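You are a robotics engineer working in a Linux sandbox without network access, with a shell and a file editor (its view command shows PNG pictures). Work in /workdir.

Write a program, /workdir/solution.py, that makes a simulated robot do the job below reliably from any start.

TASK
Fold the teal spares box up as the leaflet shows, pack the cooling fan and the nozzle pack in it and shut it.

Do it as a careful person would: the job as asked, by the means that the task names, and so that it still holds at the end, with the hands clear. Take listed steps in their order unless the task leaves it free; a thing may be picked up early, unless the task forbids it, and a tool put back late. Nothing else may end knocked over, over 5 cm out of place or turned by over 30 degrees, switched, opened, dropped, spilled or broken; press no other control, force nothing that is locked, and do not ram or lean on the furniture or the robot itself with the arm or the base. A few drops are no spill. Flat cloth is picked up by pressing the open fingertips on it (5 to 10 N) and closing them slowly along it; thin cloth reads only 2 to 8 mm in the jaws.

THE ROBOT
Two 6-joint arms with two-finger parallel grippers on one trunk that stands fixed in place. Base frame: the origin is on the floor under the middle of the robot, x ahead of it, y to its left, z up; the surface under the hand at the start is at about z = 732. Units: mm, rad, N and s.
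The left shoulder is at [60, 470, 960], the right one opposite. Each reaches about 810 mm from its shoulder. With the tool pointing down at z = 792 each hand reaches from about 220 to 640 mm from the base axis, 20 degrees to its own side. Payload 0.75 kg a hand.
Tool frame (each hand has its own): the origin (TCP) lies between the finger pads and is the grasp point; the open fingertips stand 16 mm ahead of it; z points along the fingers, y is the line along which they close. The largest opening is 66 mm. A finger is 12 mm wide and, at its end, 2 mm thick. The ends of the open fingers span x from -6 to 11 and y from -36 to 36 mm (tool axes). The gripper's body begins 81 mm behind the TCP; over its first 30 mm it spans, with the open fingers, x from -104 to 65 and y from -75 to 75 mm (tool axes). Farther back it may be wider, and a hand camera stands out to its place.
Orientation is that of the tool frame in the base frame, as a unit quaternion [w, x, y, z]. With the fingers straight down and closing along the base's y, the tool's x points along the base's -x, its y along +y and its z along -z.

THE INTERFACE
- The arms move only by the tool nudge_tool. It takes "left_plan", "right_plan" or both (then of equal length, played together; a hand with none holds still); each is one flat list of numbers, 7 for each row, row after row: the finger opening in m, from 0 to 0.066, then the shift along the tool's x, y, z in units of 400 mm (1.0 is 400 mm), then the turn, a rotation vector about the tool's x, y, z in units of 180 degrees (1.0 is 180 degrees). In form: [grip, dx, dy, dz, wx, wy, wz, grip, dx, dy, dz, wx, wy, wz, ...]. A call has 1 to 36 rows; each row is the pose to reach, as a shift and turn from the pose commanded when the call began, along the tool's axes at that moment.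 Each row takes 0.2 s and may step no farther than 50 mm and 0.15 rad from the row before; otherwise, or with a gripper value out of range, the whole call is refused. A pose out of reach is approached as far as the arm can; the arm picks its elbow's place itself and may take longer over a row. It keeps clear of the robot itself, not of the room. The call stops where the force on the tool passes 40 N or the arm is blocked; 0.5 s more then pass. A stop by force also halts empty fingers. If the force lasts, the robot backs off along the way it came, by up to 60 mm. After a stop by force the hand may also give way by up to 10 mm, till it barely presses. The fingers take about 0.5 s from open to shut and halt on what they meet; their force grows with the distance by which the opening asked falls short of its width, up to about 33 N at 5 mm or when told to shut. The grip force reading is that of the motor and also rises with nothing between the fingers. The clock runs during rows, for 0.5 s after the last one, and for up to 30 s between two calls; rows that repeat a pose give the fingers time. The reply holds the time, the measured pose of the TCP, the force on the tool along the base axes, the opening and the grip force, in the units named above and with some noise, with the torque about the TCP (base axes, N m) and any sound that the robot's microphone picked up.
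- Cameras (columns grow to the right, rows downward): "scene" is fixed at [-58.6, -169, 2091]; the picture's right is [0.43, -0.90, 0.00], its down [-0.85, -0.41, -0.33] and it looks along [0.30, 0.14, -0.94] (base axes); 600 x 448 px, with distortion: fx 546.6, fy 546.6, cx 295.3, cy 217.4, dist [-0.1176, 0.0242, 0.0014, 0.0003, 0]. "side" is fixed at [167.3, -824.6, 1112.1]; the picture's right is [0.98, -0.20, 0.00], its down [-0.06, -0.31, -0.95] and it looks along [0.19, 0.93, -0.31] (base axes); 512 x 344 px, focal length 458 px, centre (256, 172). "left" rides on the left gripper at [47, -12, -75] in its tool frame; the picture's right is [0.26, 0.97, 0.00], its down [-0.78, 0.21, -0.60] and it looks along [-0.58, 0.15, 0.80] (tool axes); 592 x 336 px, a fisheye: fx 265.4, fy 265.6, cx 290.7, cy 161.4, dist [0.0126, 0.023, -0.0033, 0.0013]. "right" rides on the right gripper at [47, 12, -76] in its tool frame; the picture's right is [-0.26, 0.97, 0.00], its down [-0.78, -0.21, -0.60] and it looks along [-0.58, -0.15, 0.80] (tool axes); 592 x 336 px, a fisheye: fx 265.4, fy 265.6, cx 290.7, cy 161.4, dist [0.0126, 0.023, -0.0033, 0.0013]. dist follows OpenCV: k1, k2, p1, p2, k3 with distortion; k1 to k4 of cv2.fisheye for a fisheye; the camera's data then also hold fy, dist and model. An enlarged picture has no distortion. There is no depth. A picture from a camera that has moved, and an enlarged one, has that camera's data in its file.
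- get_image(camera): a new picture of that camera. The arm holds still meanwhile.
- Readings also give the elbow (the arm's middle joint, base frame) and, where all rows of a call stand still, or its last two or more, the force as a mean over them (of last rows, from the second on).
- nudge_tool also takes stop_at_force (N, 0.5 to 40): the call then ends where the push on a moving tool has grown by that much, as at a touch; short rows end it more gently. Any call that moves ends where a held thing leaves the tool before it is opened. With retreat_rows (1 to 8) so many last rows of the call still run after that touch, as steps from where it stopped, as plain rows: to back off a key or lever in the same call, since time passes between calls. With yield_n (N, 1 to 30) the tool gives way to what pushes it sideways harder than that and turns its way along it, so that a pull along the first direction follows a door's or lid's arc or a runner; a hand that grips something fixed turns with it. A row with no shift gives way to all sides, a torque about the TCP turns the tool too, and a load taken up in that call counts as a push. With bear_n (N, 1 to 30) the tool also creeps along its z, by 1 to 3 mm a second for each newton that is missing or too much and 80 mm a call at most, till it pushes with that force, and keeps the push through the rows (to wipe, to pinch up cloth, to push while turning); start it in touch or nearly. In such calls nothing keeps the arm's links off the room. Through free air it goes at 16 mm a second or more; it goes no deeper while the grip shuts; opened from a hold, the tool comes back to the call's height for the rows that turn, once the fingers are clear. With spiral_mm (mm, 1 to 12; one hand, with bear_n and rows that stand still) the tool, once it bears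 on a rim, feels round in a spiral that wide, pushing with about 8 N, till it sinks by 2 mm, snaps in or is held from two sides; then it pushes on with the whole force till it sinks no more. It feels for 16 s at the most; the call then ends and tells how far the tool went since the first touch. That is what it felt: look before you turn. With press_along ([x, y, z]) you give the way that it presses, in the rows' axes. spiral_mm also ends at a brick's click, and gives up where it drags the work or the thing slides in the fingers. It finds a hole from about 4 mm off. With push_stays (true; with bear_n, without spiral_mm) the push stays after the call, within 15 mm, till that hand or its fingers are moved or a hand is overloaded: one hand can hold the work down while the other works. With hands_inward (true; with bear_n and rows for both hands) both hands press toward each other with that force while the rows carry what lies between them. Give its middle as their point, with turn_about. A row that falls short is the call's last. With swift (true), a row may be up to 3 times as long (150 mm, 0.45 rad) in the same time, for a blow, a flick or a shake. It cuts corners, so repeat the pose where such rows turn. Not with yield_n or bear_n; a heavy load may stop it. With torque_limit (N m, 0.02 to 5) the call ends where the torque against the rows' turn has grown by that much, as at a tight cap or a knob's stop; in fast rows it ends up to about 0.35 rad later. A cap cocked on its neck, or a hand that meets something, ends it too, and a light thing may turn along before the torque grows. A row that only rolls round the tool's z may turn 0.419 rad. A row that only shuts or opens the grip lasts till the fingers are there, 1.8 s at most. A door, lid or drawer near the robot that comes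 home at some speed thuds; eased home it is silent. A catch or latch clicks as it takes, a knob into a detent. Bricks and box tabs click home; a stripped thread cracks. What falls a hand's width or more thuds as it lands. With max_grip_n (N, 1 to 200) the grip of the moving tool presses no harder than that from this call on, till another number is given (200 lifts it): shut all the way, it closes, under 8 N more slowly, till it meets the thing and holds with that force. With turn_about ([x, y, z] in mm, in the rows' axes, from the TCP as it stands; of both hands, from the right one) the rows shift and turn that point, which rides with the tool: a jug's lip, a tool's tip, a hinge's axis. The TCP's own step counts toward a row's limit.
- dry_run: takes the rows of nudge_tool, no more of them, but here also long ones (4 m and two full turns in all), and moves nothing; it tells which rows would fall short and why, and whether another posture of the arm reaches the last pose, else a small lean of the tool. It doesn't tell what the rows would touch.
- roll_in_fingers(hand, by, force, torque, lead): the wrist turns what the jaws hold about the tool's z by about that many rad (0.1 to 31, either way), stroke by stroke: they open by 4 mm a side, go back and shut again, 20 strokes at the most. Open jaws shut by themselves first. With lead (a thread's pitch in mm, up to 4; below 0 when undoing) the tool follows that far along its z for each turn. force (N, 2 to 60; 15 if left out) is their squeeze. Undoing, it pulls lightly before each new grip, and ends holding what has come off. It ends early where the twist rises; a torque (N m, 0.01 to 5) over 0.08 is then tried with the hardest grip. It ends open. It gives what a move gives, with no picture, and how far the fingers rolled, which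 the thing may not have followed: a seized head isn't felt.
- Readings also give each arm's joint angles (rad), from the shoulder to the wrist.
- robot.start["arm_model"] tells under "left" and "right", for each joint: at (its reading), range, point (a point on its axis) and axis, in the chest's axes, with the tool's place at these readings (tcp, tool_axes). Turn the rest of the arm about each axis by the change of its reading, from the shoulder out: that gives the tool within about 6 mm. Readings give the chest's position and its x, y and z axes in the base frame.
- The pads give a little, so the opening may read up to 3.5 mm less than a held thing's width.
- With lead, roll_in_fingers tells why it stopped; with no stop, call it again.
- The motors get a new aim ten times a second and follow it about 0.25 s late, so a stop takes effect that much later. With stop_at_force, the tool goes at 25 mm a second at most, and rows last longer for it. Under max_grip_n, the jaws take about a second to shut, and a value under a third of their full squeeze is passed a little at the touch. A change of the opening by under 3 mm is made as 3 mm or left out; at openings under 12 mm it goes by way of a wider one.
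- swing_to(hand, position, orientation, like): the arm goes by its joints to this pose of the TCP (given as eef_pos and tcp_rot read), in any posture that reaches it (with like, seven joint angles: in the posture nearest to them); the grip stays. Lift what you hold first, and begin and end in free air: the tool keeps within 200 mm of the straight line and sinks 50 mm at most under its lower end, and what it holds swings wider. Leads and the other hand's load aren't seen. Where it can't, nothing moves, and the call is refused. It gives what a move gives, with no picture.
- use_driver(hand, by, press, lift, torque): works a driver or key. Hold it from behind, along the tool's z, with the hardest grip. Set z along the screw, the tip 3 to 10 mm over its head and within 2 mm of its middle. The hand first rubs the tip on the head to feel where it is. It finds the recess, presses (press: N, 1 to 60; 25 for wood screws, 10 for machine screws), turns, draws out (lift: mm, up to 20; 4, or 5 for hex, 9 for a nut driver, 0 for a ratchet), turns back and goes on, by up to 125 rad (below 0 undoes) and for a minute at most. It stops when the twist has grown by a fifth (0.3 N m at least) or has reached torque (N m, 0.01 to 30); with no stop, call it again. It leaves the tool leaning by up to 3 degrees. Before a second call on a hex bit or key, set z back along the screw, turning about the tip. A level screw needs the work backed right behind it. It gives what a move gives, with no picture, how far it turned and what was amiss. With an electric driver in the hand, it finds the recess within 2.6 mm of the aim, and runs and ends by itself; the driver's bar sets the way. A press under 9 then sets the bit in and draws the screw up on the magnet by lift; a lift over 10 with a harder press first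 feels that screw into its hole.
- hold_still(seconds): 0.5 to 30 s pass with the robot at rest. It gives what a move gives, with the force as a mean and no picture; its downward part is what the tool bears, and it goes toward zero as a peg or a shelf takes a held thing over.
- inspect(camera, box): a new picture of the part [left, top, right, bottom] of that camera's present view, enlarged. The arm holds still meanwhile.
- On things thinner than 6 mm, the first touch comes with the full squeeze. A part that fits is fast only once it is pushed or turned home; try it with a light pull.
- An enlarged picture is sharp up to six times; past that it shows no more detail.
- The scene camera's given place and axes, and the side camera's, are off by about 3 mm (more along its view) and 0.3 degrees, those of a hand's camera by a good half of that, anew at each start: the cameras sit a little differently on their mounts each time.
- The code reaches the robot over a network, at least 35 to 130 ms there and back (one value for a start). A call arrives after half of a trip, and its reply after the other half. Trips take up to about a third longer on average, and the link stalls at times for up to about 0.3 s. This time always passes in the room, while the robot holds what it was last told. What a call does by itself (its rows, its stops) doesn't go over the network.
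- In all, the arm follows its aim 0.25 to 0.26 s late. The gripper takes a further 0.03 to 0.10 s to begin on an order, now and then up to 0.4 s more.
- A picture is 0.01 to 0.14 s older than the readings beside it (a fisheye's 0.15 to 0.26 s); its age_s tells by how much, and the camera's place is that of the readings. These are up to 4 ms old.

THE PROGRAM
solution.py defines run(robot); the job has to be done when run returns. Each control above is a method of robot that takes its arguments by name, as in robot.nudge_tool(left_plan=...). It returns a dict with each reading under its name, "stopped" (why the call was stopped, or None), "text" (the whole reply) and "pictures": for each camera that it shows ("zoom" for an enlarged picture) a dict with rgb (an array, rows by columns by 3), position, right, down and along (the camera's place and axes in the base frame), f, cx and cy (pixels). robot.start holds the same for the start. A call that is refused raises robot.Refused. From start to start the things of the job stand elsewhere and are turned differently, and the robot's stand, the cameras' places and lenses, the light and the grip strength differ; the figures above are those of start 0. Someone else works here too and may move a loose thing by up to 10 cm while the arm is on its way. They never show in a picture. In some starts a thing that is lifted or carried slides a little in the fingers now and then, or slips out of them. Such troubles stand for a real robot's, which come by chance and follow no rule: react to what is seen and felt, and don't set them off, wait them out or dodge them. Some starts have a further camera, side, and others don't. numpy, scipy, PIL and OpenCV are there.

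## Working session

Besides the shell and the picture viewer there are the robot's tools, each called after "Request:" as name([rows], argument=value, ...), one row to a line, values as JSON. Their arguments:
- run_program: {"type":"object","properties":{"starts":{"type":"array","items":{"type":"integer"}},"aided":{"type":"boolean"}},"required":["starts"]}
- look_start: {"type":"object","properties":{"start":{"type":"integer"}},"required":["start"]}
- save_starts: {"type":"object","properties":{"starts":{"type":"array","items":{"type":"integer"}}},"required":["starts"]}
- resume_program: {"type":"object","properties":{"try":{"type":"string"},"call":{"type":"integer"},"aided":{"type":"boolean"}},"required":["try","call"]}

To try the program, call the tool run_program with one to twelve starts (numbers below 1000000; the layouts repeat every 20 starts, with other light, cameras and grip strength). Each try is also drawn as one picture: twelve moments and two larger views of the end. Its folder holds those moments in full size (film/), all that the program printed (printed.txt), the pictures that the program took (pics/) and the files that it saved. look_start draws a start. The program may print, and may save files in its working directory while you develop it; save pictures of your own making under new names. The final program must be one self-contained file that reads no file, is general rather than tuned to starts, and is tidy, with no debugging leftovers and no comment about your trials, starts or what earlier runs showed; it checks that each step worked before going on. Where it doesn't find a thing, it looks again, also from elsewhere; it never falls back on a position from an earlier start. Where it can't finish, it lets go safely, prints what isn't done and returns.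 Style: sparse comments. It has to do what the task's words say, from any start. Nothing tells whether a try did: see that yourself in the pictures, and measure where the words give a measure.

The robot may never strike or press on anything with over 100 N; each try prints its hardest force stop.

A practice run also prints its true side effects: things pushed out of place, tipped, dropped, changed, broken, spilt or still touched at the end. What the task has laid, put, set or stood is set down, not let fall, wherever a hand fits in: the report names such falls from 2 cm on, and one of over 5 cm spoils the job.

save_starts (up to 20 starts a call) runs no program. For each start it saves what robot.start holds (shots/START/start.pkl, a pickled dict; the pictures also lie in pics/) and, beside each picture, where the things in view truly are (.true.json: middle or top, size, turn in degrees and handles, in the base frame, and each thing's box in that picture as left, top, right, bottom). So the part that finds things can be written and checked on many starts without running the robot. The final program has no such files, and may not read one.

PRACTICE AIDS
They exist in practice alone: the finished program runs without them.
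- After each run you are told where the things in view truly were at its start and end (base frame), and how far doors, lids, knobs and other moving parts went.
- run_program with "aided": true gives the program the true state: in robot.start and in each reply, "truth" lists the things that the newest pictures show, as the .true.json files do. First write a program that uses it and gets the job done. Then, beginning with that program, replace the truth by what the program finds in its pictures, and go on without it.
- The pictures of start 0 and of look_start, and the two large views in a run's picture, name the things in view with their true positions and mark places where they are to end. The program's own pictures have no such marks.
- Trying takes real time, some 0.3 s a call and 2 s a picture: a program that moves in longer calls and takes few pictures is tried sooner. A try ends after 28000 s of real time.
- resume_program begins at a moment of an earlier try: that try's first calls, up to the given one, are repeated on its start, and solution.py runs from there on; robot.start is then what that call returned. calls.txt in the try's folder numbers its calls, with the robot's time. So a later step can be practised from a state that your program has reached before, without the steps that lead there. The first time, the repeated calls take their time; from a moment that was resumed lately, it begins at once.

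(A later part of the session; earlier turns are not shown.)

```bash
cd /workdir; ls; ls fin; wc -l fin/*.py; cat solution.py; cat fin/live.py; wc runs/044_start6/log.txt
```

```text
fin
mont.py
pics
runs
shots
solution.py
src
start0
v
__pycache__
build.sh
chk.py
dryrun.py
live.py
p1.py
p2.py
p3.py
p4.py
prog.py
t1.py
    33 fin/chk.py
    54 fin/dryrun.py
    90 fin/live.py
   360 fin/p1.py
   290 fin/p2.py
   220 fin/p3.py
   483 fin/p4.py
  1353 fin/prog.py
    23 fin/t1.py
  2906 total
import sys; sys.path.insert(0,'/workdir/fin')
from live import *
def run(robot):
    LiveJob(robot).play(0,3,strict=2)
import sys,pickle,time,os; sys.path[:0]=['/workdir/fin','/workdir/src']
import numpy as np, prog as P
from prog import Z,TABLE,norm
from boxm import truth_state
from chk import where
from PIL import Image
LOG=open('log.txt','w')
def log(*a): print(*a,file=LOG,flush=True)
def true_box(truth,mirror,last):
    pose,ang=truth_state(truth)
    sw={'r':'near','l':'far'} if mirror>0 else {'l':'near','r':'far'}
    N={'front':'front wall','top':'wall top','inner':'inner wall','back':'back wall','lid':'lid','flap':'flap'}; S={'side':'side','bear':'back ear','fear':'front ear','wing':'wing'}
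    A={N.get(k) or f'{sw[k[0]]} {S[k[1:]]}':v for k,v in ang.items()}
    b=(last if last is not None else P.Box(np.zeros(17),mirror)).bent(A)
    if pose is not None: b=b.moved([pose[0],mirror*pose[1],pose[2]%360 if mirror>0 else P.wrap(-pose[2])+180])
    return b
SH={n:''.join(w[0] for w in n.split()) if ' ' in n else n for n in P.NAMES}
class LiveRig(P.Rig):
    n=0; truth=None; job=None; told=None; tb=None
    def call(s,control,**kw):
        rep=super().call(control,**kw); s.n+=1; s.rep=rep; s.truth=rep.get('truth',s.truth)
        note=[l for l in rep['text'].split('\n') if l.startswith(('stopped','heard')) or 'out of reach' in l]
        if note: log('   NOTE',s.n,where(),note)
        j=s.job
        if s.truth and j.box is not None: s.tb=true_box(s.truth,j.box.mirror,s.tb)
        if control=='nudge_tool': s.force={a:np.array(rep[a.name+'_force']) for a in s.arms}
        return rep
    def move(s,paths,**kw):
        try: super().move(paths,**kw)
        finally:
            j=s.job
            if j.box is not None and hasattr(s,'force'):
                L=j.box.frame.axes.T; i=lambda v:str(np.round(v).astype(int).tolist()).replace(' ',''); o=''
                if s.tb is not None:
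                    old=s.told if s.told is not None else s.tb; ch={SH[n]:round(s.tb[n]) for n in P.NAMES[1:] if abs(s.tb[n]-old[n])>1.5}
                    tilt={t['name']:t for t in s.truth}.get('teal spares box',{}).get('tilt')
                    s.told=old.bent({n:s.tb[n] for n in P.NAMES[1:] if SH[n] in ch}); o=f'{s.tb.place} {tilt or ""} '+' '.join(f'{k}={v}' for k,v in ch.items())
                e=lambda a:P.Frame(*a.tool(a.q)).at(a.goal.point)-a.goal.p
                log('  ',s.n,where().split('/')[-1],o,*[f"{'F' if a is j.front_arm else 'B'}{'*' if a in paths else ''} e{i(L@e(a))} f{i(L@s.force[a])} w{a.width:.0f}" for a in (j.front_arm,j.lid_arm) if j.parked.get(a) is not a.order])
class LiveJob(P.Job):
    keep=True
    def __init__(s,robot):
        P.Rig,old=LiveRig,P.Rig; super().__init__(robot); P.Rig=old; s.rig.job=s; s.rig.truth=robot.start.get('truth'); s.t0=time.time()
        shot=P.Shot; job=s
        class Shot(shot):
            def __init__(x,rig,arm):
                super().__init__(rig,arm); job.dump('h',dict(picture=x.picture,arm=arm.name,reading=x.reading,width=x.width,offsets=arm.offsets,mount=arm.mount))
        P.Shot=Shot
    def dump(s,kind,d):
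        if s.keep: pickle.dump(dict(d,truth=s.rig.truth,tb=s.rig.tb,box=s.box,where=where(),loose=set(s.loose),unknown=getattr(s,'unknown',())),open(f'{kind}{s.rig.n:03d}.pkl','wb'))
    def overview(s,*a):
        v=super().overview(*a); s.dump('s',dict(picture=v.picture,correction=s.correction,solids=[x for a in s.rig.arms for x in a.solids()])); return v
    def refine(s,*a):
        r=super().refine(*a); s.support=r[0]; return r
    def look(s,*unknown):
        s.unknown=unknown; t=time.process_time(); r=super().look(*unknown); tb=s.rig.tb; s.unknown=()
        log('LOOK',s.rig.n,where(),s.box.place,f'sup {s.support:.2f} moved {r:.1f} cpu {time.process_time()-t:.1f}',{SH[n]:round(s.box[n]) for n in unknown},
            *(('ERR',s.box.place-tb.place,{SH[n]:round(s.box[n]-tb[n]) for n in P.NAMES[1:] if abs(s.box[n]-tb[n])>2.5}) if tb is not None else ()))
        return r
    def calibrate(s):
        super().calibrate()
        for a in s.rig.arms: log('CAL',a.name,a.offsets,a.mount)
    def carry(s,thing,*a):
        T={t['name']:t for t in s.rig.truth or []}.get(thing.name); log('CARRY',thing.name,thing.place,thing.heading,T and (T['centre'],T['yaw']),'to',a[0]); super().carry(thing,*a)
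    def state(s):
        return dict(n=s.rig.n,arms=[a.__dict__ for a in s.rig.arms],clicks=s.rig.clicks,tb=s.rig.tb,things=[(t.place,t.heading) for t in s.things],
                    job={k:getattr(s,k) for k in ('scene','correction','box','loose','table')},parked=[s.parked.get(a) is a.order for a in s.rig.arms])
    def load(s,path):
        d=pickle.load(open('/workdir/runs/'+path+'.st','rb')); s.rig.n=d['n']; s.rig.clicks=d['clicks']; s.rig.tb=d['tb']; s.__dict__.update(d['job'])
        for a,x,p in zip(s.rig.arms,d['arms'],d['parked']):
            a.__dict__.update(x)
            if p: s.parked[a]=a.order
        for t,(p,h) in zip(s.things,d['things']): t.place,t.heading=p,h
        s.front_arm,s.lid_arm=s.rig.arms[::s.box.mirror]
    def play(s,first=0,last=99,resume=None,strict=False):
        steps=s.steps(); k=first
        try:
            if resume: s.load(f'{resume}/st{first}')
            else: s.prepare()
            for k in range(first,min(last+1,len(steps))):
                pickle.dump(s.state(),open(f'st{k}.st','wb')); log('STEP',k,steps[k][0],'call',s.rig.n,'real',round(time.time()-s.t0))
                name,action,ranges=steps[k]
                def act(attempt):
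                    if attempt: log('RETRY',k,attempt)
                    if attempt>=(strict or 9): raise P.GaveUp('strict')
                    try: action(attempt)
                    except P.Failed as f: log('FAILED',f); raise
                s.carry_out(name,act,ranges)
            pickle.dump(s.state(),open(f'st{k+1}.st','wb')); log('STEP',k+1,'end call',s.rig.n); print('done up to',k,'real',round(time.time()-s.t0))
        except (P.Failed,P.GaveUp) as e: print('GAVE UP at',k,e); log('GAVE UP',e)
  94 1227 8048 runs/044_start6/log.txt
```

```bash
cd /workdir; cat fin/p1.py
```

```text
"""Fold the teal spares box, pack the cooling fan and the nozzle pack in it, and shut it.

Lengths are in mm, forces in N, angles in degrees. The box's frame has u across the box, v toward
its lid and z up; it is mirrored where the lid lies to the left, and the arms then swap parts.
"""
import re
from contextlib import suppress
from functools import partial
from itertools import product

import cv2
import numpy as np
from scipy.optimize import least_squares
from scipy.spatial import ConvexHull, cKDTree
from scipy.spatial.transform import Rotation

TABLE = 732.0
EYE = np.eye(3)
X, Y, Z = EYE


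class Failed(Exception):
    """A move did not come off; its step may be tried again."""


class GaveUp(Exception):
    """The job cannot go on."""


# Geometry

def cs(angle):
    return np.cos(np.radians(angle)), np.sin(np.radians(angle))


def Rx(angle):
    c, s = cs(angle)
    return np.array([[1, 0, 0], [0, c, -s], [0, s, c]])


def Ry(angle):
    c, s = cs(angle)
    return np.array([[c, 0, s], [0, 1, 0], [-s, 0, c]])


def Rz(angle):
    c, s = cs(angle)
    return np.array([[c, -s, 0], [s, c, 0], [0, 0, 1]])


def rot(vector):
    return Rotation.from_rotvec(np.radians(vector)).as_matrix()


def rotvec(R):
    return np.degrees(Rotation.from_matrix(R).as_rotvec())


def atan2(y, x):
    return np.degrees(np.arctan2(y, x))


def acos(x):
    return np.degrees(np.arccos(np.clip(x, -1, 1)))


def wrap(angle):
    return (angle + 180) % 360 - 180


def norm(vectors):
    return np.linalg.norm(vectors, axis=-1)


def unit(vectors):
    return vectors / (norm(vectors)[..., None] + 1e-9)


def block(xs, ys, zs):
    return np.array(list(product(xs, ys, zs)), float)


def aim(heading, pitch, roll=0):
    """Tool axes with the fingers pointing toward heading and down by pitch."""
    return Rz(heading) @ Ry(pitch) @ Rx(roll) @ Ry(90)


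TIP = (2.5, 0, 16)
HEEL = (8.5, 0, 16)


class Pose:
    """The tool's own point at p, its axes R, its opening, and the force it is to exert."""

    def __init__(self, p, R, grip, force=(0, 0, 0), point=TIP):
        flip = np.array([1, np.sign(np.linalg.det(R)), 1])
        self.p, self.force = np.array(p, float), np.array(force, float)
        self.R, self.grip, self.point = R * flip, grip, flip * point
        self.tcp = self.p - self.R @ self.point

    def but(self, shift=(0, 0, 0), grip=None, force=(0, 0, 0)):
        return Pose(self.p + shift, self.R, self.grip if grip is None else grip, force, self.point)

    def toward(self, other, share):
        def mix(a, b):
            return a + (b - a) * share
        return Pose(mix(self.p, other.p), self.R @ rot(rotvec(self.R.T @ other.R) * share),
                    mix(self.grip, other.grip), mix(self.force, other.force), mix(self.point, other.point))


class Frame:
    def __init__(self, origin, axes):
        self.origin, self.axes = np.array(origin, float), axes

    def at(self, points):
        return self.origin + np.asarray(points) @ self.axes.T

    def local(self, points):
        return (points - self.origin) @ self.axes

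    def sub(self, origin=(0, 0, 0), axes=EYE):
        return Frame(self.at(origin), self.axes @ axes)

    def about(self, centre, axes):
        return self.sub(centre, axes).sub(-np.array(centre))

    def pose(self, p, R, grip, force=(0, 0, 0), point=TIP):
        return Pose(self.at(p), self.axes @ R, grip, self.axes @ force, point)


# The arms

UPPER, UPPER_BEND, FOREARM, WRIST = 305.85, 11.227, 300.0, 199.7
LIMITS = np.array([[-175, -104, 2, -175, -105, -175], [175, 70, 178, 175, 126, 175]])
FRICTION = np.array([0.13, 1.2, 0.36, 0.1, 0.12, 0.2])
STIFFNESS = np.array([2970, 7330, 4010, 436, 908, 175])  # N mm per degree
PLATE_FRONT, PLATE_TOP = 178, 833
HAND_PARTS = [block((-25, 25), (-75, 75), (-81, -104)),
              block((20, 65), (-25, 25), (-74, -105)),
              block((-108, -25), (-24, 24), (-98, -140)),
              block((-32, 32), (-32, 32), (-104, -225))]


def fingers(opening):
    inner = opening / 2
    finger = np.r_[block((-3, 8), (inner, inner + 3), (16,)), block((-24, 26), (inner, inner + 26), (-45, -81))]
    return [finger, finger * (1, -1, 1)]


class Arm:
    def __init__(self, name, reply):
        self.name = name
        self.sign = -1 if name == 'left' else 1
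        self.shoulder = np.array([60.0, -470 * self.sign, 960])
        self.offsets, self.mount, self.heading, self.lift = np.zeros((4, 6))
        self.read(reply)
        self.order = self.read_p, self.read_R
        self.settle(66)

    def read(self, reply):
        if self.name + '_eef_pos' in reply:
            self.read_q = np.degrees(reply[self.name + '_joint angles'])[[0, 1, 3, 4, 5, 6]]
            self.read_p = np.array(reply[self.name + '_eef_pos'])
            self.read_R = Rotation.from_quat(np.roll(reply[self.name + '_tcp_rot'], -1)).as_matrix()
            self.width = reply[self.name + '_width']

    @property
    def q(self):
        return self.read_q + self.offsets

    @property
    def tip(self):
        return Frame(*self.tool(self.q)).at(TIP)

    def settle(self, grip):
        """Take the measured pose as the one that the next move starts from."""
        self.goal_q, self.goal = self.q, Pose(self.tip, self.tool(self.q)[1], grip)

    def links(self, q):
        base = Rz(self.sign * q[0])
        elbow = self.shoulder + base @ Ry(q[1] + UPPER_BEND) @ Z * UPPER
        forearm = base @ Ry(q[1] + q[2] - 90)
        wrist = elbow + forearm[:, 0] * FOREARM
        R = forearm @ Rx(self.sign * q[3]) @ Ry(q[4]) @ Rx(self.sign * q[5]) @ Ry(90)
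        return base, elbow, forearm, wrist, R

    def tool(self, q):
        *_, wrist, R = self.links(q)
        return wrist + R[:, 2] * WRIST, R

    def spare_reach(self, pose):
        return UPPER + FOREARM - norm(pose.tcp - pose.R[:, 2] * WRIST - self.shoulder)

    def solve(self, pose):
        w = pose.tcp - pose.R[:, 2] * WRIST - self.shoulder
        span, heading = norm(w), atan2(w[1], w[0])
        q1 = acos(w[2] / span) - acos((UPPER**2 + span**2 - FOREARM**2) / (2 * UPPER * span)) - UPPER_BEND
        q2 = 180 - acos((UPPER**2 + FOREARM**2 - span**2) / (2 * UPPER * FOREARM)) + UPPER_BEND
        M = (Rz(heading) @ Ry(q1 + q2 - 90)).T @ pose.R @ Ry(-90)
        return np.array([self.sign * heading, q1, q2, self.sign * atan2(M[1, 0], -M[2, 0]),
                         acos(M[0, 0]), self.sign * atan2(M[0, 1], M[0, 2])])

    def joint_room(self, q):
        return min((q - self.offsets - LIMITS[0]).min(), (LIMITS[1] - q + self.offsets).min())

    def sag(self, q):
        """How far the joints sink under the arm's own weight."""
        base, elbow, _, wrist, R = self.links(q)
        mass = np.array([0.8, 1.1, 1.1])
        out = np.array([self.shoulder + (elbow - self.shoulder) * 0.68, elbow + (wrist - elbow) * 0.55,
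                        wrist + R[:, 2] * 80]) @ base[:, 0]
        return np.array([0, 1.324e-3 * mass @ (out - self.shoulder @ base[:, 0]),
                         0.687e-3 * mass[1:] @ (out[1:] - elbow @ base[:, 0]), 0, 0, 0])

    def give(self, q, pose):
        """How far the joints must be asked beyond q to exert the pose's force."""
        base, elbow, forearm, wrist, R = self.links(q)
        axes = [self.sign * Z, base[:, 1], base[:, 1], self.sign * forearm[:, 0],
                (forearm @ Rx(self.sign * q[3]))[:, 1], self.sign * R[:, 2]]
        levers = pose.p - np.array([self.shoulder, self.shoulder, elbow, wrist, wrist, wrist])
        return np.cross(axes, levers) @ pose.force / STIFFNESS

    def ease(self, path):
        """How far a path keeps from full stretch, a straight wrist, the joints' ends and the robot's plate."""
        between = [a.toward(b, share) for a, b in zip(path, path[1:]) if np.abs(a.R - b.R).max() > 0.2
                   for share in (0.25, 0.5, 0.75)]
        least = 5
        for pose in path + between:
            q, hand = self.solve(pose), Frame(pose.tcp, pose.R).at(np.vstack(HAND_PARTS))
            plate = np.maximum(hand[:, 0] - PLATE_FRONT, hand[:, 2] - PLATE_TOP).min()
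            least = min(least, self.spare_reach(pose) / 2 - 6, q[4] - 14, self.joint_room(q) - 4, plate / 2 - 9)
        return least

    def choose(self, path, *options):
        """The easiest of the paths that the options give; each option's first value is preferred."""
        def merit(choice):
            return self.ease(path(*choice)) - 0.04 * sum(abs(c - o[0]) for c, o in zip(choice, options))
        return max(product(*options), key=merit)

    def solids(self):
        base, elbow, forearm, wrist, R = self.links(self.q)
        upper = Frame(self.shoulder, base @ Ry(self.q[1] + UPPER_BEND))
        return [Frame(*self.tool(self.q)).at(part) for part in fingers(self.width) + HAND_PARTS] + [
            Frame(elbow, forearm).at(block((-30, FOREARM + 25), (-36, 36), (-30, 30))),
            upper.at(block((-60, 40), (-45, 45), (-40, UPPER + 30)))]


class Rig:
    """Plays paths of poses, allowing for the joints' offsets, sag, friction and give."""

    def __init__(self, robot):
        self.robot = robot
        self.arms = [Arm(name, robot.start) for name in ('left', 'right')]
        self.clicks = 0

    def call(self, control, **arguments):
        try:
            reply = getattr(self.robot, control)(**arguments)
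        except self.robot.Refused as refusal:
            raise Failed(f'{control} was refused: {refusal}') from None
        for arm in self.arms:
            arm.read(reply)
        self.clicks += ' '.join(re.findall(r'heard:.*', reply['text'])).count('click')
        return reply

    def wait(self, seconds):
        self.call('hold_still', seconds=seconds)

    def swing(self, arm, pose):
        q = arm.solve(pose) - arm.offsets
        p, R = arm.tool(q)
        self.call('swing_to', hand=arm.name, position=p.tolist(), like=np.radians(np.insert(q, 2, 0)).tolist(),
                  orientation=np.roll(Rotation.from_matrix(R).as_quat(), 1).tolist())
        arm.settle(arm.goal.grip)
        arm.order, arm.lift = (p, R), np.zeros(6)

    @staticmethod
    def sample(paths, speed, turn, hold):
        """Each arm's poses, one for every row."""
        count = max(map(len, paths.values()))
        paths = {arm: [arm.goal, *path] + [path[-1]] * (count - len(path)) for arm, path in paths.items()}
        times = [max(max(norm(b.tcp - a.tcp + (b.R - a.R) @ TIP) / speed, norm(rotvec(a.R.T @ b.R)) / turn,
                         abs(b.grip - a.grip) / 100, norm(b.force - a.force) / 25, 1e-3)
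                     for a, b in (path[k:k + 2] for path in paths.values())) for k in range(count)]
        ends = np.r_[0, np.cumsum(times)]
        rows = int(np.ceil(ends[-1] / 0.2))
        places = np.interp(np.arange(1, rows + hold + 1) / rows * ends[-1], ends, range(count + 1))
        legs = np.minimum(places.astype(int), count - 1)
        return {arm: [path[k].toward(path[k + 1], place - k) for k, place in zip(legs, places)]
                for arm, path in paths.items()}

    @staticmethod
    def trace(arm, poses):
        """For each pose: itself, its joint angles, the joints' way of travel and the angles to ask for."""
        heading, last, steps = arm.heading, arm.q + arm.give(arm.goal_q, arm.goal), []
        for pose in poses:
            q = arm.solve(pose)
            if arm.spare_reach(pose) < 0.5 or arm.joint_room(q) < 1:
                raise Failed(f'the {arm.name} hand cannot reach {pose.p.round()}')
            wanted = q + arm.give(q, pose)
            moving = np.abs(wanted - last) > 0.07
            heading, last = np.where(moving, np.sign(wanted - last), heading), np.where(moving, wanted, last)
            steps.append((pose, q, heading, wanted - arm.offsets - arm.sag(q) + FRICTION * heading))
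        return steps

    @staticmethod
    def rows(traces, first):
        """As many rows as one call takes, from a step on, and the step that each row belongs to."""
        rows, last, owners = {arm: [] for arm in traces}, {arm: arm.order for arm in traces}, []
        for k in range(first, min(map(len, traces.values()))):
            ends = {arm: arm.tool(steps[k][3] + arm.lift) for arm, steps in traces.items()}
            moves = {arm: (p - last[arm][0], rotvec(last[arm][1].T @ R)) for arm, (p, R) in ends.items()}
            parts = 1 + int(max(max(norm(shift) / 48, norm(turn) / 8.3) for shift, turn in moves.values()))
            if owners and len(owners) + parts > 36:
                break
            for (arm, (shift, turn)), share in product(moves.items(), np.arange(1, parts + 1) / parts):
                (p, R), origin = last[arm], Frame(*arm.order)
                rows[arm] += [np.clip(traces[arm][k][0].grip, 0, 66) / 1000, *origin.local(p + shift * share) / 400,
                              *rotvec(origin.axes.T @ R @ rot(turn * share)) / 180]
            last, owners = ends, owners + [k] * parts
        return rows, last, owners

    def move(self, paths, speed=100, turn=30, hold=1, **options):
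        traces = {arm: self.trace(arm, poses) for arm, poses in self.sample(paths, speed, turn, hold).items()}
        count, done = min(map(len, traces.values())), 0
        for _ in range(count + 3):
            rows, orders, owners = self.rows(traces, done)
            plans = {arm.name + '_plan': [float(x) for x in row] for arm, row in rows.items()}
            reply = self.call('nudge_tool', **plans, **options)
            for arm, steps in traces.items():
                arm.order, (arm.goal, arm.goal_q, arm.heading, _) = orders[arm], steps[owners[-1]]
            done, stop = owners[-1] + 1, reply['stopped']
            if stop:
                # After a stop the motors hold the measured pose and bear the arms' weight by themselves.
                for arm in self.arms:
                    arm.order, arm.lift = (arm.read_p, arm.read_R), arm.sag(arm.q)
                row = re.search(r'row (\d+).*left the tool', stop)
                if not row:
                    self.abort(stop)
                done = min(owners[min(int(row[1]), len(owners)) - 1] + 1, count - 1)
                for arm in self.arms:
                    traces.setdefault(arm, self.trace(arm, [arm.goal]) * count)
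            elif 'out of reach' in reply['text']:
                for arm in traces:
                    if f'{arm.name} hand out of reach' in reply['text']:
                        arm.order = arm.tool(arm.read_q - arm.sag(arm.q) + arm.lift)
                self.abort('a pose was out of reach')
            if done == count:
                return
        self.abort('a move kept stopping')

    def abort(self, why):
        for arm in self.arms:
            arm.settle(arm.goal.grip)
        raise Failed(why)

    def go(self, arm, *path, **options):
        self.move({arm: path}, **options)
```

```bash
cd /workdir; cat fin/p2.py
```

```text
# The box

def both_halves(half):
    return half + [(-u, v) for u, v in reversed(half)]


def mirrored(outline, su, sv=1):
    return [(su * u, sv * v) for u, v in outline]


SIDE = [(86.5, -68.8), (139.4, -68.8), (139.4, 68.8), (86.5, 68.8)]
EAR = [(90, 68.3), (137.8, 68.3), (137.8, 108.3), (128.2, 128.1), (90, 128.1)]
WING = [(82, 131.2), (90.9, 133), (100.2, 138.6), (109.2, 149), (126.5, 180.3), (126.5, 233.3), (82, 250.5)]
ENDS = {1: 'near', -1: 'far'}
# Each panel's parent, the (u, v) that leads square onto its crease, and its outline in the flat blank.
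PANELS = {
    'base': (None, None, both_halves([(86.5, -71.6), (86.5, 71.6)])),
    'front wall': ('base', (0, -71.6), both_halves([(88, -124.6), (86.5, -71.6)])),
    'wall top': ('front wall', (0, -124.6), both_halves([(84, -131.3), (84, -124.6)])),
    'inner wall': ('wall top', (0, -131.3), both_halves([(80.7, -182.7), (83.8, -131.3)])),
    'back wall': ('base', (0, 71.6), both_halves([(86.5, 71.6), (86.5, 124.6)])),
    'lid': ('back wall', (0, 124.6), both_halves([(82.6, 124.6), (82.6, 257.6)])),
    'flap': ('lid', (0, 257.6), both_halves([(77, 257.6), (65.3, 302)])),
    **{f'{end} side': ('base', (su * 86.5, 0), mirrored(SIDE, su)) for su, end in ENDS.items()},
    **{f'{end} front ear': (f'{end} side', (0, -68.3), mirrored(EAR, su, -1)) for su, end in ENDS.items()},
    **{f'{end} back ear': (f'{end} side', (0, 68.3), mirrored(EAR, su)) for su, end in ENDS.items()},
    **{f'{end} wing': ('lid', (su * 82, 0), mirrored(WING, su)) for su, end in ENDS.items()}}
NAMES = list(PANELS)
HALF_CARD = 1.5


def panel_frames(angles):
    frames = {'base': Frame((0, 0, HALF_CARD), EYE)}
    for name, angle in zip(NAMES[1:], angles):
        parent, (u, v), _ = PANELS[name]
        frames[name] = frames[parent].about((u, v, 0), Rx(angle * np.sign(v)) if v else Ry(-angle * np.sign(u)))
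    return frames


def family(name):
    return [name] + [member for child in NAMES if PANELS[child][0] == name for member in family(child)]


def card_model():
    """The panels as slabs (planes, and which of them are teal), and points along their edges."""
    planes, teal = np.tile([0, 0, 1, -HALF_CARD], (len(NAMES), 9, 1)), np.ones((len(NAMES), 9), bool)
    edges = []
    for i, name in enumerate(NAMES):
        outline = np.array([(u, v, 0) for u, v in PANELS[name][2]])
        creases = [np.array([*crease, 0]) for other, (parent, crease, _) in PANELS.items()
                   if parent and name in (other, parent)]
        planes[i, 0, 2] = -1
        for k, (a, b) in enumerate(zip(outline, np.roll(outline, -1, 0))):
            along = unit(b - a)
            out = np.cross(along, Z) * np.sign(np.cross(along, Z) @ (a - outline.mean(0)))
            planes[i, k + 2] = [*out, -out @ a]
            teal[i, k + 2] = any(max(abs((end - c) @ unit(c)) for end in (a, b)) < 1 for c in creases)
            edges += [(i, *(a + along * s + Z * face), *along)
                      for s in np.arange(2.5, norm(b - a) - 2, 4.5) for face in (HALF_CARD, -HALF_CARD)]
    edges = np.array(edges)
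    return planes, teal, edges[:, 0].astype(int), edges[:, 1:4], edges[:, 4:]


PLANES, PLANE_IS_TEAL, EDGE_PANEL, EDGE_POINT, EDGE_ALONG = card_model()


class Box:
    """A state of the box: x, y and heading in the job's own coordinates, then the creases' angles."""

    def __init__(self, state, mirror):
        self.state, self.mirror = np.array(state, float), mirror
        self.place = self.state[:3]
        self.frame = Frame((state[0], mirror * state[1], TABLE), np.diag([1, mirror, 1]) @ Rz(state[2]))
        frames = panel_frames(self.state[3:]).values()
        self.origins = self.frame.at([frame.origin for frame in frames])
        self.axes = self.frame.axes @ np.array([frame.axes for frame in frames])

    def __getitem__(self, name):
        return self.state[2 + NAMES.index(name)]

    def moved(self, place):
        return Box([*place, *self.state[3:]], self.mirror)

    def bent(self, angles):
        return Box([*self.place, *(angles.get(name, self[name]) for name in NAMES[1:])], self.mirror)

    def outlines(self):
        return [Frame(origin, axes).at([(u, v, 0) for u, v in outline])
                for origin, axes, (_, _, outline) in zip(self.origins, self.axes, PANELS.values())]

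    def edge_points(self, which=slice(None), ahead=0):
        panel, points = EDGE_PANEL[which], EDGE_POINT[which] + ahead * EDGE_ALONG[which]
        return self.origins[panel] + np.einsum('nij,nj->ni', self.axes[panel], points)

    def shows_teal(self, eye, targets):
        """Whether each ray from the eye meets a teal face first."""
        normals = np.einsum('pij,pkj->pki', self.axes, PLANES[..., :3])
        gaps = np.einsum('pki,pi->pk', normals, self.origins - eye) - PLANES[..., 3]
        rates = (unit(targets - eye) @ normals.reshape(-1, 3).T).reshape(-1, *gaps.shape) + 1e-9
        depths = gaps / rates
        entries = np.where(rates < 0, depths, 0)
        entry = entries.max(2)
        entry[entry > np.where(rates > 0, depths, np.inf).min(2)] = np.inf
        rays, first = np.arange(len(targets)), entry.argmin(1)
        return np.isfinite(entry[rays, first]) & PLANE_IS_TEAL[first, entries[rays, first].argmax(1)]


# Seeing

def tealness(rgb):
    return (rgb[..., 1] - rgb[..., 0]) / (rgb.mean(-1) + 12)


class View:
    """A picture, moved by a correction of its camera's place, with what the arms hide blanked out."""

    def __init__(self, picture, correction, hidden=()):
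        self.picture = picture
        self.eye = correction.at(picture['position'])
        self.axes = np.array([picture[axis] for axis in ('right', 'down', 'along')]) @ correction.axes.T
        self.rgb = cv2.GaussianBlur(picture['rgb'].astype(np.float32), (0, 0), 0.7)
        mask = np.zeros(self.rgb.shape[:2], np.uint8)
        for solid in hidden:
            if picture.get('model') == 'fisheye' or norm(unit(solid - self.eye) - self.axes[2]).min() < 0.8:
                cv2.fillConvexPoly(mask, cv2.convexHull(self.project(solid).clip(-9999, 9999).astype(np.int32)), 1)
        self.rgb[cv2.dilate(mask, np.ones((7, 7), np.uint8)) > 0] = np.nan

    def correction(self, slip):
        """The camera's slip (a shift, then a turn about itself) as a motion of the whole frame."""
        return Frame(slip[:3], EYE).about(self.eye, rot(slip[3:]))

    def project(self, points, slip=None):
        if slip is not None:
            points = self.correction(slip).local(points)
        x, y, z = np.moveaxis((points - self.eye) @ self.axes.T, -1, 0)
        lens, k = self.picture, self.picture.get('dist')
        if lens.get('model') == 'fisheye':
            radius = np.hypot(x, y) + 1e-9
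            angle = np.arctan2(radius, z)
            scale = angle * np.polyval([*k[3::-1], 1], angle**2) / radius
            a, b = x * scale, y * scale
        else:
            a, b = x / z, y / z
            if k is not None:
                r2 = np.minimum(a * a + b * b, 1.5)
                scale = np.polyval([k[4], k[1], k[0], 1], r2)
                a, b = (a * scale + 2 * k[2] * a * b + k[3] * (r2 + 2 * a * a),
                        b * scale + 2 * k[3] * a * b + k[2] * (r2 + 2 * b * b))
        return np.stack([lens['cx'] + lens['f'] * a, lens['cy'] + lens.get('fy', lens['f']) * b], -1)

    def colours(self, pixels):
        pixels = pixels.astype(np.float32)
        return cv2.remap(self.rgb, pixels[..., 0], pixels[..., 1], cv2.INTER_LINEAR, borderValue=(np.nan,) * 3)

    def from_above(self, low, high, cell, height=0):
        """A map of a level plane: each cell's place and colour."""
        x, y = np.meshgrid(np.arange(low[0], high[0], cell), np.arange(low[1], high[1], cell))
        places = np.dstack([x, y, np.full(x.shape, TABLE + height)])
        return places[..., :2], self.colours(self.project(places))


def match_edges(view, box, reach, slip=None, which=None):
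    """The teal borders that the box should show, and where within reach (pixels) the picture has them."""
    which = np.arange(len(EDGE_PANEL)) if which is None else which
    eye = view.eye if slip is None else view.eye + slip[:3]
    points = box.edge_points(which)
    along = box.edge_points(which, 1) - points
    across = np.cross(unit(points - eye), along)
    keep = (norm(across) > 0.35) & np.isfinite(view.colours(view.project(points, slip)[None])[0, :, 0])
    across = unit(across) * norm(points - eye)[:, None] / view.picture['f']
    teal = np.zeros((4, len(which)), bool)
    teal[:, keep] = [box.shows_teal(eye, (points + k * across)[keep]) for k in (-2, -0.3, 0.3, 2)]
    keep &= (teal[0] == teal[1]) & (teal[1] != teal[2]) & (teal[2] == teal[3])
    if not keep.any():
        return which[keep], np.zeros((0, 2)), np.zeros((0, 2)), keep[keep]
    which, points, along = which[keep], points[keep], along[keep]
    pixels = view.project(points, slip)
    normals = unit(view.project(points + along, slip) - pixels)[:, ::-1] * (1, -1)
    outward = view.project(points + (across * np.where(teal[0], 1, -1)[:, None])[keep], slip) - pixels
    normals *= np.sign((normals * outward).sum(1))[:, None]
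    steps = np.arange(-reach - 3, reach + 3.1, 0.5)
    rgb = view.colours(pixels[:, None] + normals[:, None] * steps[:, None])
    level = np.clip((tealness(rgb) - 0.08) / 0.3, 0, 1)
    drop = np.nan_to_num(level[:, 2:-10] - level[:, 10:-2])
    best = np.argmax(drop * (1 - 0.3 * np.abs(steps[6:-6]) / reach), 1)
    rows, near = np.arange(len(best))[:, None], best[:, None] + np.arange(12)
    slope = np.nan_to_num(np.diff(rgb[..., 0] - rgb[..., 1]))[rows, near].clip(1e-3) ** 2
    offsets = (slope * (steps[near] + 0.25)).sum(1) / slope.sum(1)
    return which, pixels + normals * offsets[:, None], normals, drop[rows[:, 0], best] > 0.55


def fit(view, box, prior, spread, reaches):
    """Fit the box's state and the camera's slip to a picture, each as far as its spread lets it."""
    values, free, split = np.r_[box.state, np.zeros(6)], spread > 0, len(box.state)

    def errors(x, sample):
        values[free] = x
        pixels = view.project(Box(values[:split], box.mirror).edge_points(which[sample]), values[split:])
        return ((pixels - targets[sample]) * normals[sample]).sum(1)

    def cost(x, noise):
        e = errors(x, found) / noise
        return np.r_[np.sign(e) * np.sqrt(np.log1p(e * e)), (x - prior[free]) / spread[free]]

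    for reach in reaches:
        which, targets, normals, found = match_edges(view, Box(values[:split], box.mirror), reach, values[split:])
        if found.sum() < 12:
            return box, np.zeros(6), 0.0
        best = least_squares(cost, values[free], args=(max(reach / 4, 1),), x_scale='jac', max_nfev=15).x
        close = np.abs(errors(best, found)) < 1.5
    return Box(values[:split], box.mirror), values[split:], close.sum() / (len(found) + 20)


def scan(view, box, name, low=0, high=112):
    """The box with one crease at the angle that agrees best with the picture."""
    which = np.flatnonzero(np.isin(EDGE_PANEL, [NAMES.index(member) for member in family(name)]))

    def agreement(candidate):
        found = match_edges(view, candidate, 3, which=which)[3]
        return found.sum() - 0.45 * len(found)

    step = 1.2 if 'lid' in family(name) else 4
    return max((box.bent({name: angle}) for angle in np.arange(low, high, step)), key=agreement)


def search(view, box, span, turns, cell=4):
    """The place within span, and the turn, at which the box's outline covers the most teal."""
    half = 330 // cell
    reach = span + half * cell
    places, rgb = view.from_above(box.frame.origin - reach, box.frame.origin + reach + 1, cell)
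    evidence = np.nan_to_num(np.clip((tealness(rgb) - 0.23) / 0.15, -1, 1))
    results = []
    for turn in turns:
        stamp = np.zeros((2 * half + 1,) * 2, np.uint8)
        for corners in box.moved(box.place + (0, 0, turn)).outlines():
            shadow = view.eye + (corners - view.eye) * (view.eye[2] - TABLE) / (view.eye[2] - corners[:, 2:])
            cv2.fillConvexPoly(stamp, (((shadow - box.frame.origin)[:, :2] / cell + half) * 16).astype(np.int32), 1,
                               shift=4)
        _, score, _, (i, j) = cv2.minMaxLoc(cv2.matchTemplate(evidence, stamp.astype(np.float32), cv2.TM_CCORR))
        x, y = places[j + half, i + half]
        results.append((score, (x, box.mirror * y, box.place[2] + turn)))
    return box.moved(max(results)[1])


def stands_out(feature, size, cell):
    """For each cell of a map: by how much a rectangle there outdoes all four rims, and at which heading."""
    layers = np.dstack([np.nan_to_num(feature), np.isfinite(feature)]).astype(np.float32)
    half = int((np.hypot(*size[:2]) / 2 + 10) / cell)
    grid = np.dstack(np.meshgrid(*[np.arange(-half, half + 1) * cell] * 2))
    headings = np.arange(0, 90 if size[0] == size[1] else 180, 3 * cell)

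    def mean(mask):
        total, share = cv2.split(cv2.filter2D(layers, -1, mask / mask.sum(), borderType=cv2.BORDER_CONSTANT))
        return np.where(share > 0.5, total / (share + 1e-6), np.nan)

    scores = []
    for heading in headings:
        local = grid @ Rz(heading)[:2, :2]
        beyond = np.abs(local) - np.array(size[:2]) / 2
        rims = [mean((np.abs(beyond[..., k] - 6) <= 4.5) & (beyond[..., 1 - k] < 0) & (local[..., k] * side > 0))
                for k in (0, 1) for side in (1, -1)]
        band = mean(np.abs(beyond.max(2) + 5) < 5)
        scores.append(np.nan_to_num(band - 0.8 * np.max(rims, 0) - 0.2 * np.median(rims, 0), nan=-1))
    return np.max(scores, 0), headings[np.argmax(scores, 0)]


def blackness(rgb):
    return -np.log(rgb.max(-1) + 10) - 1.5 * np.clip(np.ptp(rgb, axis=-1) / (rgb.mean(-1) + 12), 0.1, 0.35)


def yellowness(rgb):
    return np.log((rgb[..., :2].min(-1) - 0.5 * rgb[..., 2]).clip(0) + 30)


class Thing:
    def __init__(self, name, size, feature, contrast):
        self.name, self.size, self.feature, self.contrast = name, size, feature, contrast
        self.place, self.heading = None, 0

    def find(self, view, low, high, cell, allowed=None):
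        places, rgb = view.from_above(low, high, cell, self.size[2] / 2)
        score, headings = stands_out(self.feature(rgb), self.size, cell)
        if allowed is not None:
            score[~allowed(places)] = -1
        best = np.unravel_index(score.argmax(), score.shape)
        if score[best] > self.contrast:
            self.place, self.heading = np.array([*places[best], TABLE]), headings[best]
        return score[best] > self.contrast
```

```bash
cd /workdir; cat fin/p3.py
```

```text
def table_top(view, box):
    """A map's cells, and the even surface round the blank among them."""
    places, rgb = view.from_above((170, -620), (820, 680), 2.5)
    shade = cv2.GaussianBlur(np.log(np.nan_to_num(rgb, nan=1e3) + 10), (0, 0), 1.2)
    even = (np.hypot(*np.gradient(shade, axis=(0, 1))).max(-1) < 0.022) & (tealness(rgb) < 0.15)
    labels = cv2.connectedComponents(even.astype(np.uint8), connectivity=4)[1]
    close = norm(places - box.frame.at((0, 60, 0))[:2]) < 290
    warm = rgb[..., 1] > np.maximum(0.8 * rgb[..., 0], rgb[..., 2])
    counts = np.bincount(labels[even & close & warm], minlength=2)
    return places, np.isin(labels, np.flatnonzero(counts > max(0.15 * counts.max(), 1)))


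# The job

FOLDING_PLACE = np.array([405, 30, 159])
PACKING_PLACE = np.array([420, 0, 180])
MIDDLE = np.array([400, 0, TABLE])
SURVEY = [((-30, -60, 130), 50, 75, 0), ((-20, -90, 100), 50, 80, 70), ((20, 40, 110), 55, 55, 40),
          ((10, -30, 80), 85, 55, -20), ((-40, -60, 100), 55, 80, -70), ((40, -60, 100), 25, 55, -40)]
CAMERA_SPREAD = np.array([3.5, 3.5, 5, 0.35, 0.35, 0.35])


def true_hand(arm, reading, offsets, mount):
    q, p, R = reading
    (p0, R0), (p1, R1) = arm.tool(q), arm.tool(q + offsets)
    return Frame(p + p1 - p0, R1 @ R0.T @ R).sub(mount[:3], rot(mount[3:]))


class Shot:
    """A picture from a hand's camera with that arm's readings."""

    def __init__(self, rig, arm):
        self.picture = rig.call('get_image', camera=arm.name)['pictures'][arm.name]
        self.arm, self.reading, self.width = arm, (arm.read_q, arm.read_p, arm.read_R), arm.width

    def hand(self):
        return true_hand(self.arm, self.reading, self.arm.offsets, self.arm.mount)

    def view(self):
        hand, (_, p, R) = self.hand(), self.reading
        return View(self.picture, hand.sub(axes=R.T).sub(-p), [hand.at(f) for f in fingers(self.width)])


class Bench:
    """The arms, the cameras and what is known of the box and the things."""

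    def __init__(self, robot):
        self.rig = Rig(robot)
        self.go, self.move, self.wait = self.rig.go, self.rig.move, self.rig.wait
        self.scene = robot.start['pictures']['scene']
        self.correction = Frame((0, 0, 0), EYE)
        self.box, self.loose, self.parked = None, set(), {}
        self.front_arm, self.lid_arm = self.rig.arms

    def clear(self, *arms):
        """Let go, back out and swing the hands over the robot's own plate, out of the camera's way."""
        for arm in arms or self.rig.arms:
            if self.parked.get(arm) is arm.order:
                continue
            if arm.tip[2] < TABLE + 190:
                loose = arm.goal.but(grip=min(arm.width + 16, 66) if arm.goal.grip < arm.width - 1 else None)
                out = loose.but(-45 * loose.R[:, 2])
                up = out.but(Z * max(TABLE + 190 - out.p[2], 0))
                self.go(arm, *[pose for pose in (loose, loose, out, up) if arm.spare_reach(pose) > 2], speed=130)
            self.rig.swing(arm, Pose((70, -220 * arm.sign, 950), aim(88 * arm.sign, 85), arm.goal.grip))
            self.parked[arm] = arm.order

    def overview(self, points=None, margin=20):
        """A picture from the scene camera, enlarged on the points if any are given."""
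        if points is None:
            picture = self.rig.call('get_image', camera='scene')['pictures']['scene']
        else:
            spread = (points[:, None] + block(*[(-margin, margin)] * 2, (0,))).reshape(-1, 3)
            pixels = View(self.scene, self.correction).project(spread)
            whole, low, high = np.array(self.scene['rgb'].shape[1::-1]), pixels.min(0), pixels.max(0)
            size = np.clip(((high - low) / whole).max(), 1 / 6, 1) * whole
            corner = np.clip((low + high - size) / 2, 0, whole - size)
            picture = self.rig.call('inspect', camera='scene', box=[int(x) for x in (*corner, *corner + size)])
            picture = picture['pictures']['zoom']
        return View(picture, self.correction, [solid for arm in self.rig.arms for solid in arm.solids()])

    def refine(self, view, box, unknown):
        spread = np.r_[20, 20, 8, [4 * (name in self.loose) for name in NAMES[1:]], np.zeros(6)]
        if unknown:
            box = fit(view, box, np.r_[box.state, np.zeros(6)], spread, (18, 9, 4))[0]
            for name in unknown:
                box = scan(view, box, name)
        box, _, support = fit(view, box, np.r_[box.state, np.zeros(6)], spread, (6, 3) if unknown else (18, 9, 4))
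        return support, box

    def look(self, *unknown):
        """Measure the box anew, the creases named at any angle; returns how far it has shifted."""
        before = self.box
        self.loose.update(unknown)
        view = self.overview(np.vstack(before.outlines()))
        support, box = self.refine(view, before, unknown)
        if support < 0.6:
            box = search(self.overview(), before, 150, range(-45, 46, 3))
            other = self.refine(self.overview(np.vstack(box.outlines())), box, unknown)
            support, box = other if other[0] > support else self.refine(view, before, unknown)
        if support < 0.3:
            raise Failed('the box cannot be made out')
        self.box = box
        return norm(box.edge_points() - box.moved(before.place).edge_points()).max()

    def find_blank(self):
        """Find the flat blank, first with the arms parked and then with each turned aside."""
        for aside in (None, *self.rig.arms):
            self.clear()
            if aside:
                self.rig.swing(aside, Pose((330, -420 * aside.sign, 960), aim(0, 85), 66))
            flat = Box(np.r_[450, 50, np.zeros(len(NAMES))], 1)
            box = search(self.overview(), flat, 280, range(0, 360, 3))
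            x, y, heading = box.place
            if abs(wrap(heading)) < 90:
                box = Box(np.r_[x, -y, wrap(-heading) + 180, box.state[3:]], -1)
            view = self.overview(np.vstack(box.outlines()))
            spread = np.r_[50, 50, 20, np.zeros(len(NAMES) - 1), CAMERA_SPREAD]
            self.box, slip, support = fit(view, box, np.r_[box.state, np.zeros(6)], spread, (14, 7, 3, 3))
            if support > 0.5:
                self.correction = view.correction(slip)
                self.front_arm, self.lid_arm = self.rig.arms[::self.box.mirror]
                return
        raise GaveUp('the flat box was not found')

    def survey(self, arm):
        """Pictures of the blank from several poses of one hand, each with the blank's place at the time."""
        for _ in range(3):
            shots = []
            for offset, heading, pitch, roll in SURVEY:
                self.go(arm, Pose(MIDDLE + offset * np.array([1, arm.sign, 1]),
                                  aim(heading * arm.sign, pitch, roll * arm.sign), 66), speed=180, turn=40, hold=3)
                shots.append((Shot(self.rig, arm), self.box))
            self.clear()
            if self.look() < 2:
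                return shots
        raise GaveUp('the box does not lie still')

    def calibrate(self):
        """Find the joints' offsets and the cameras' errors that make all pictures of the blank agree."""
        shots = [shot for arm in self.rig.arms for shot in self.survey(arm)]
        spread = np.r_[np.tile(np.repeat([3, 3, 2, 0.25], 3), 2), 5, 5, 0.3]
        values, seen = np.zeros(len(spread)), {}

        def drift(x):
            return Frame((x[24], x[25], 0), EYE).about(MIDDLE, Rz(x[26]))

        def errors(x):
            parts, world = [x / spread], drift(x)
            for shot, hand in seen.items():
                own = x[:24].reshape(2, 2, 6)[self.rig.arms.index(shot.arm)]
                model = true_hand(shot.arm, shot.reading, *own)
                parts += [(model.origin - world.at(hand.origin)) / 0.8,
                          rotvec(model.axes @ (world.axes @ hand.axes).T) / 0.27]
            return np.concatenate(parts)

        for shot, box in shots * 2:
            view = shot.view()
            reaches = (10, 5, 3) if shot in seen else (40, 30, 20, 12, 6, 3)
            slack = np.r_[np.zeros(len(box.state)), 20, 20, 20, 5, 5, 5]
            _, slip, support = fit(view, box, np.r_[box.state, np.zeros(6)], slack, reaches)
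            if support > 0.55:
                hand = shot.hand()
                seen[shot] = view.correction(slip).sub(hand.origin, hand.axes)
                values = least_squares(errors, values, x_scale=spread, loss='soft_l1', f_scale=2, max_nfev=8).x
                for arm, own in zip(self.rig.arms, values[:24].reshape(2, 2, 6)):
                    arm.offsets, arm.mount = own
        if min(sum(shot.arm is arm for shot in seen) for arm in self.rig.arms) < 3:
            raise GaveUp('the hands could not be measured against the blank')
        for arm in self.rig.arms:
            arm.settle(66)
        self.correction = drift(values).sub(self.correction.origin, self.correction.axes)
        self.look()

    def press(self, arm, frame, headings, pitches, force, grip=60, above=70):
        """Hold the box down with two fingertips at the frame's origin."""
        def path(heading, pitch):
            touch = frame.pose((0, 0, 0.5), aim(heading, pitch), grip, point=HEEL)
            return [touch.but(Z * above), touch.but(Z * 12), touch, touch, touch.but(force=-Z * force)]
        hover, *down = path(*arm.choose(path, headings, pitches))
        self.go(arm, hover, speed=180, turn=45)
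        if self.look() > 8:
            raise Failed('the box was moved')
        self.go(arm, *down, speed=60)
        self.look()

    def drag(self, goal):
        """Slide the box over the table under the fingertips of both hands."""
        walled = self.box['front wall'] > 45
        spots = {self.front_arm: ((-10, (100, 110, 90), (72, 80)) if walled
                                  else (-80, (125, 110, 140, 95), (60, 50, 42, 70, 80))),
                 self.lid_arm: (160 + 30 * walled, (-100, -85, -115, -70), (60, 50, 42, 70, 80))}
        frames = [self.box.moved(place).frame for place in np.linspace(self.box.place, goal, 5)]
        paths = {}
        for arm, (v, headings, pitches) in spots.items():
            def path(heading, pitch):
                return [frame.pose((0, v, 3.5), aim(heading, pitch), 20, point=HEEL) for frame in frames]
            paths[arm] = path(*arm.choose(path, headings, pitches))
        self.move({arm: [path[0].but(Z * 80)] for arm, path in paths.items()}, speed=180, turn=45)
        if self.look() > 8:
            return
        self.move({arm: [path[0].but(Z * 12), path[0], path[0], path[0].but(force=-Z * 7)]
                   for arm, path in paths.items()}, speed=60)
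        self.move({arm: [pose.but(force=3 * unit(path[-1].p - path[0].p) - Z * 7) for pose in path]
                   for arm, path in paths.items()}, speed=60, turn=20, hold=2)
        self.move({arm: [arm.goal.but(force=-Z * 5), arm.goal.but()] for arm in paths})

    def bring(self, goal, slack=9):
        """See that the box lies within slack (mm at its walls) of the goal."""
        for _ in range(6):
            way = goal - self.box.place
            if norm(way * (1, 1, 2.5)) < slack:
                return
            self.drag(self.box.place + way * min(1, 55 / max(abs(way[2]), 1)))
            self.clear()
            self.look()
        if norm((goal - self.box.place) * (1, 1, 2.5)) > 2 * slack:
            raise Failed('the box could not be slid into place')
```

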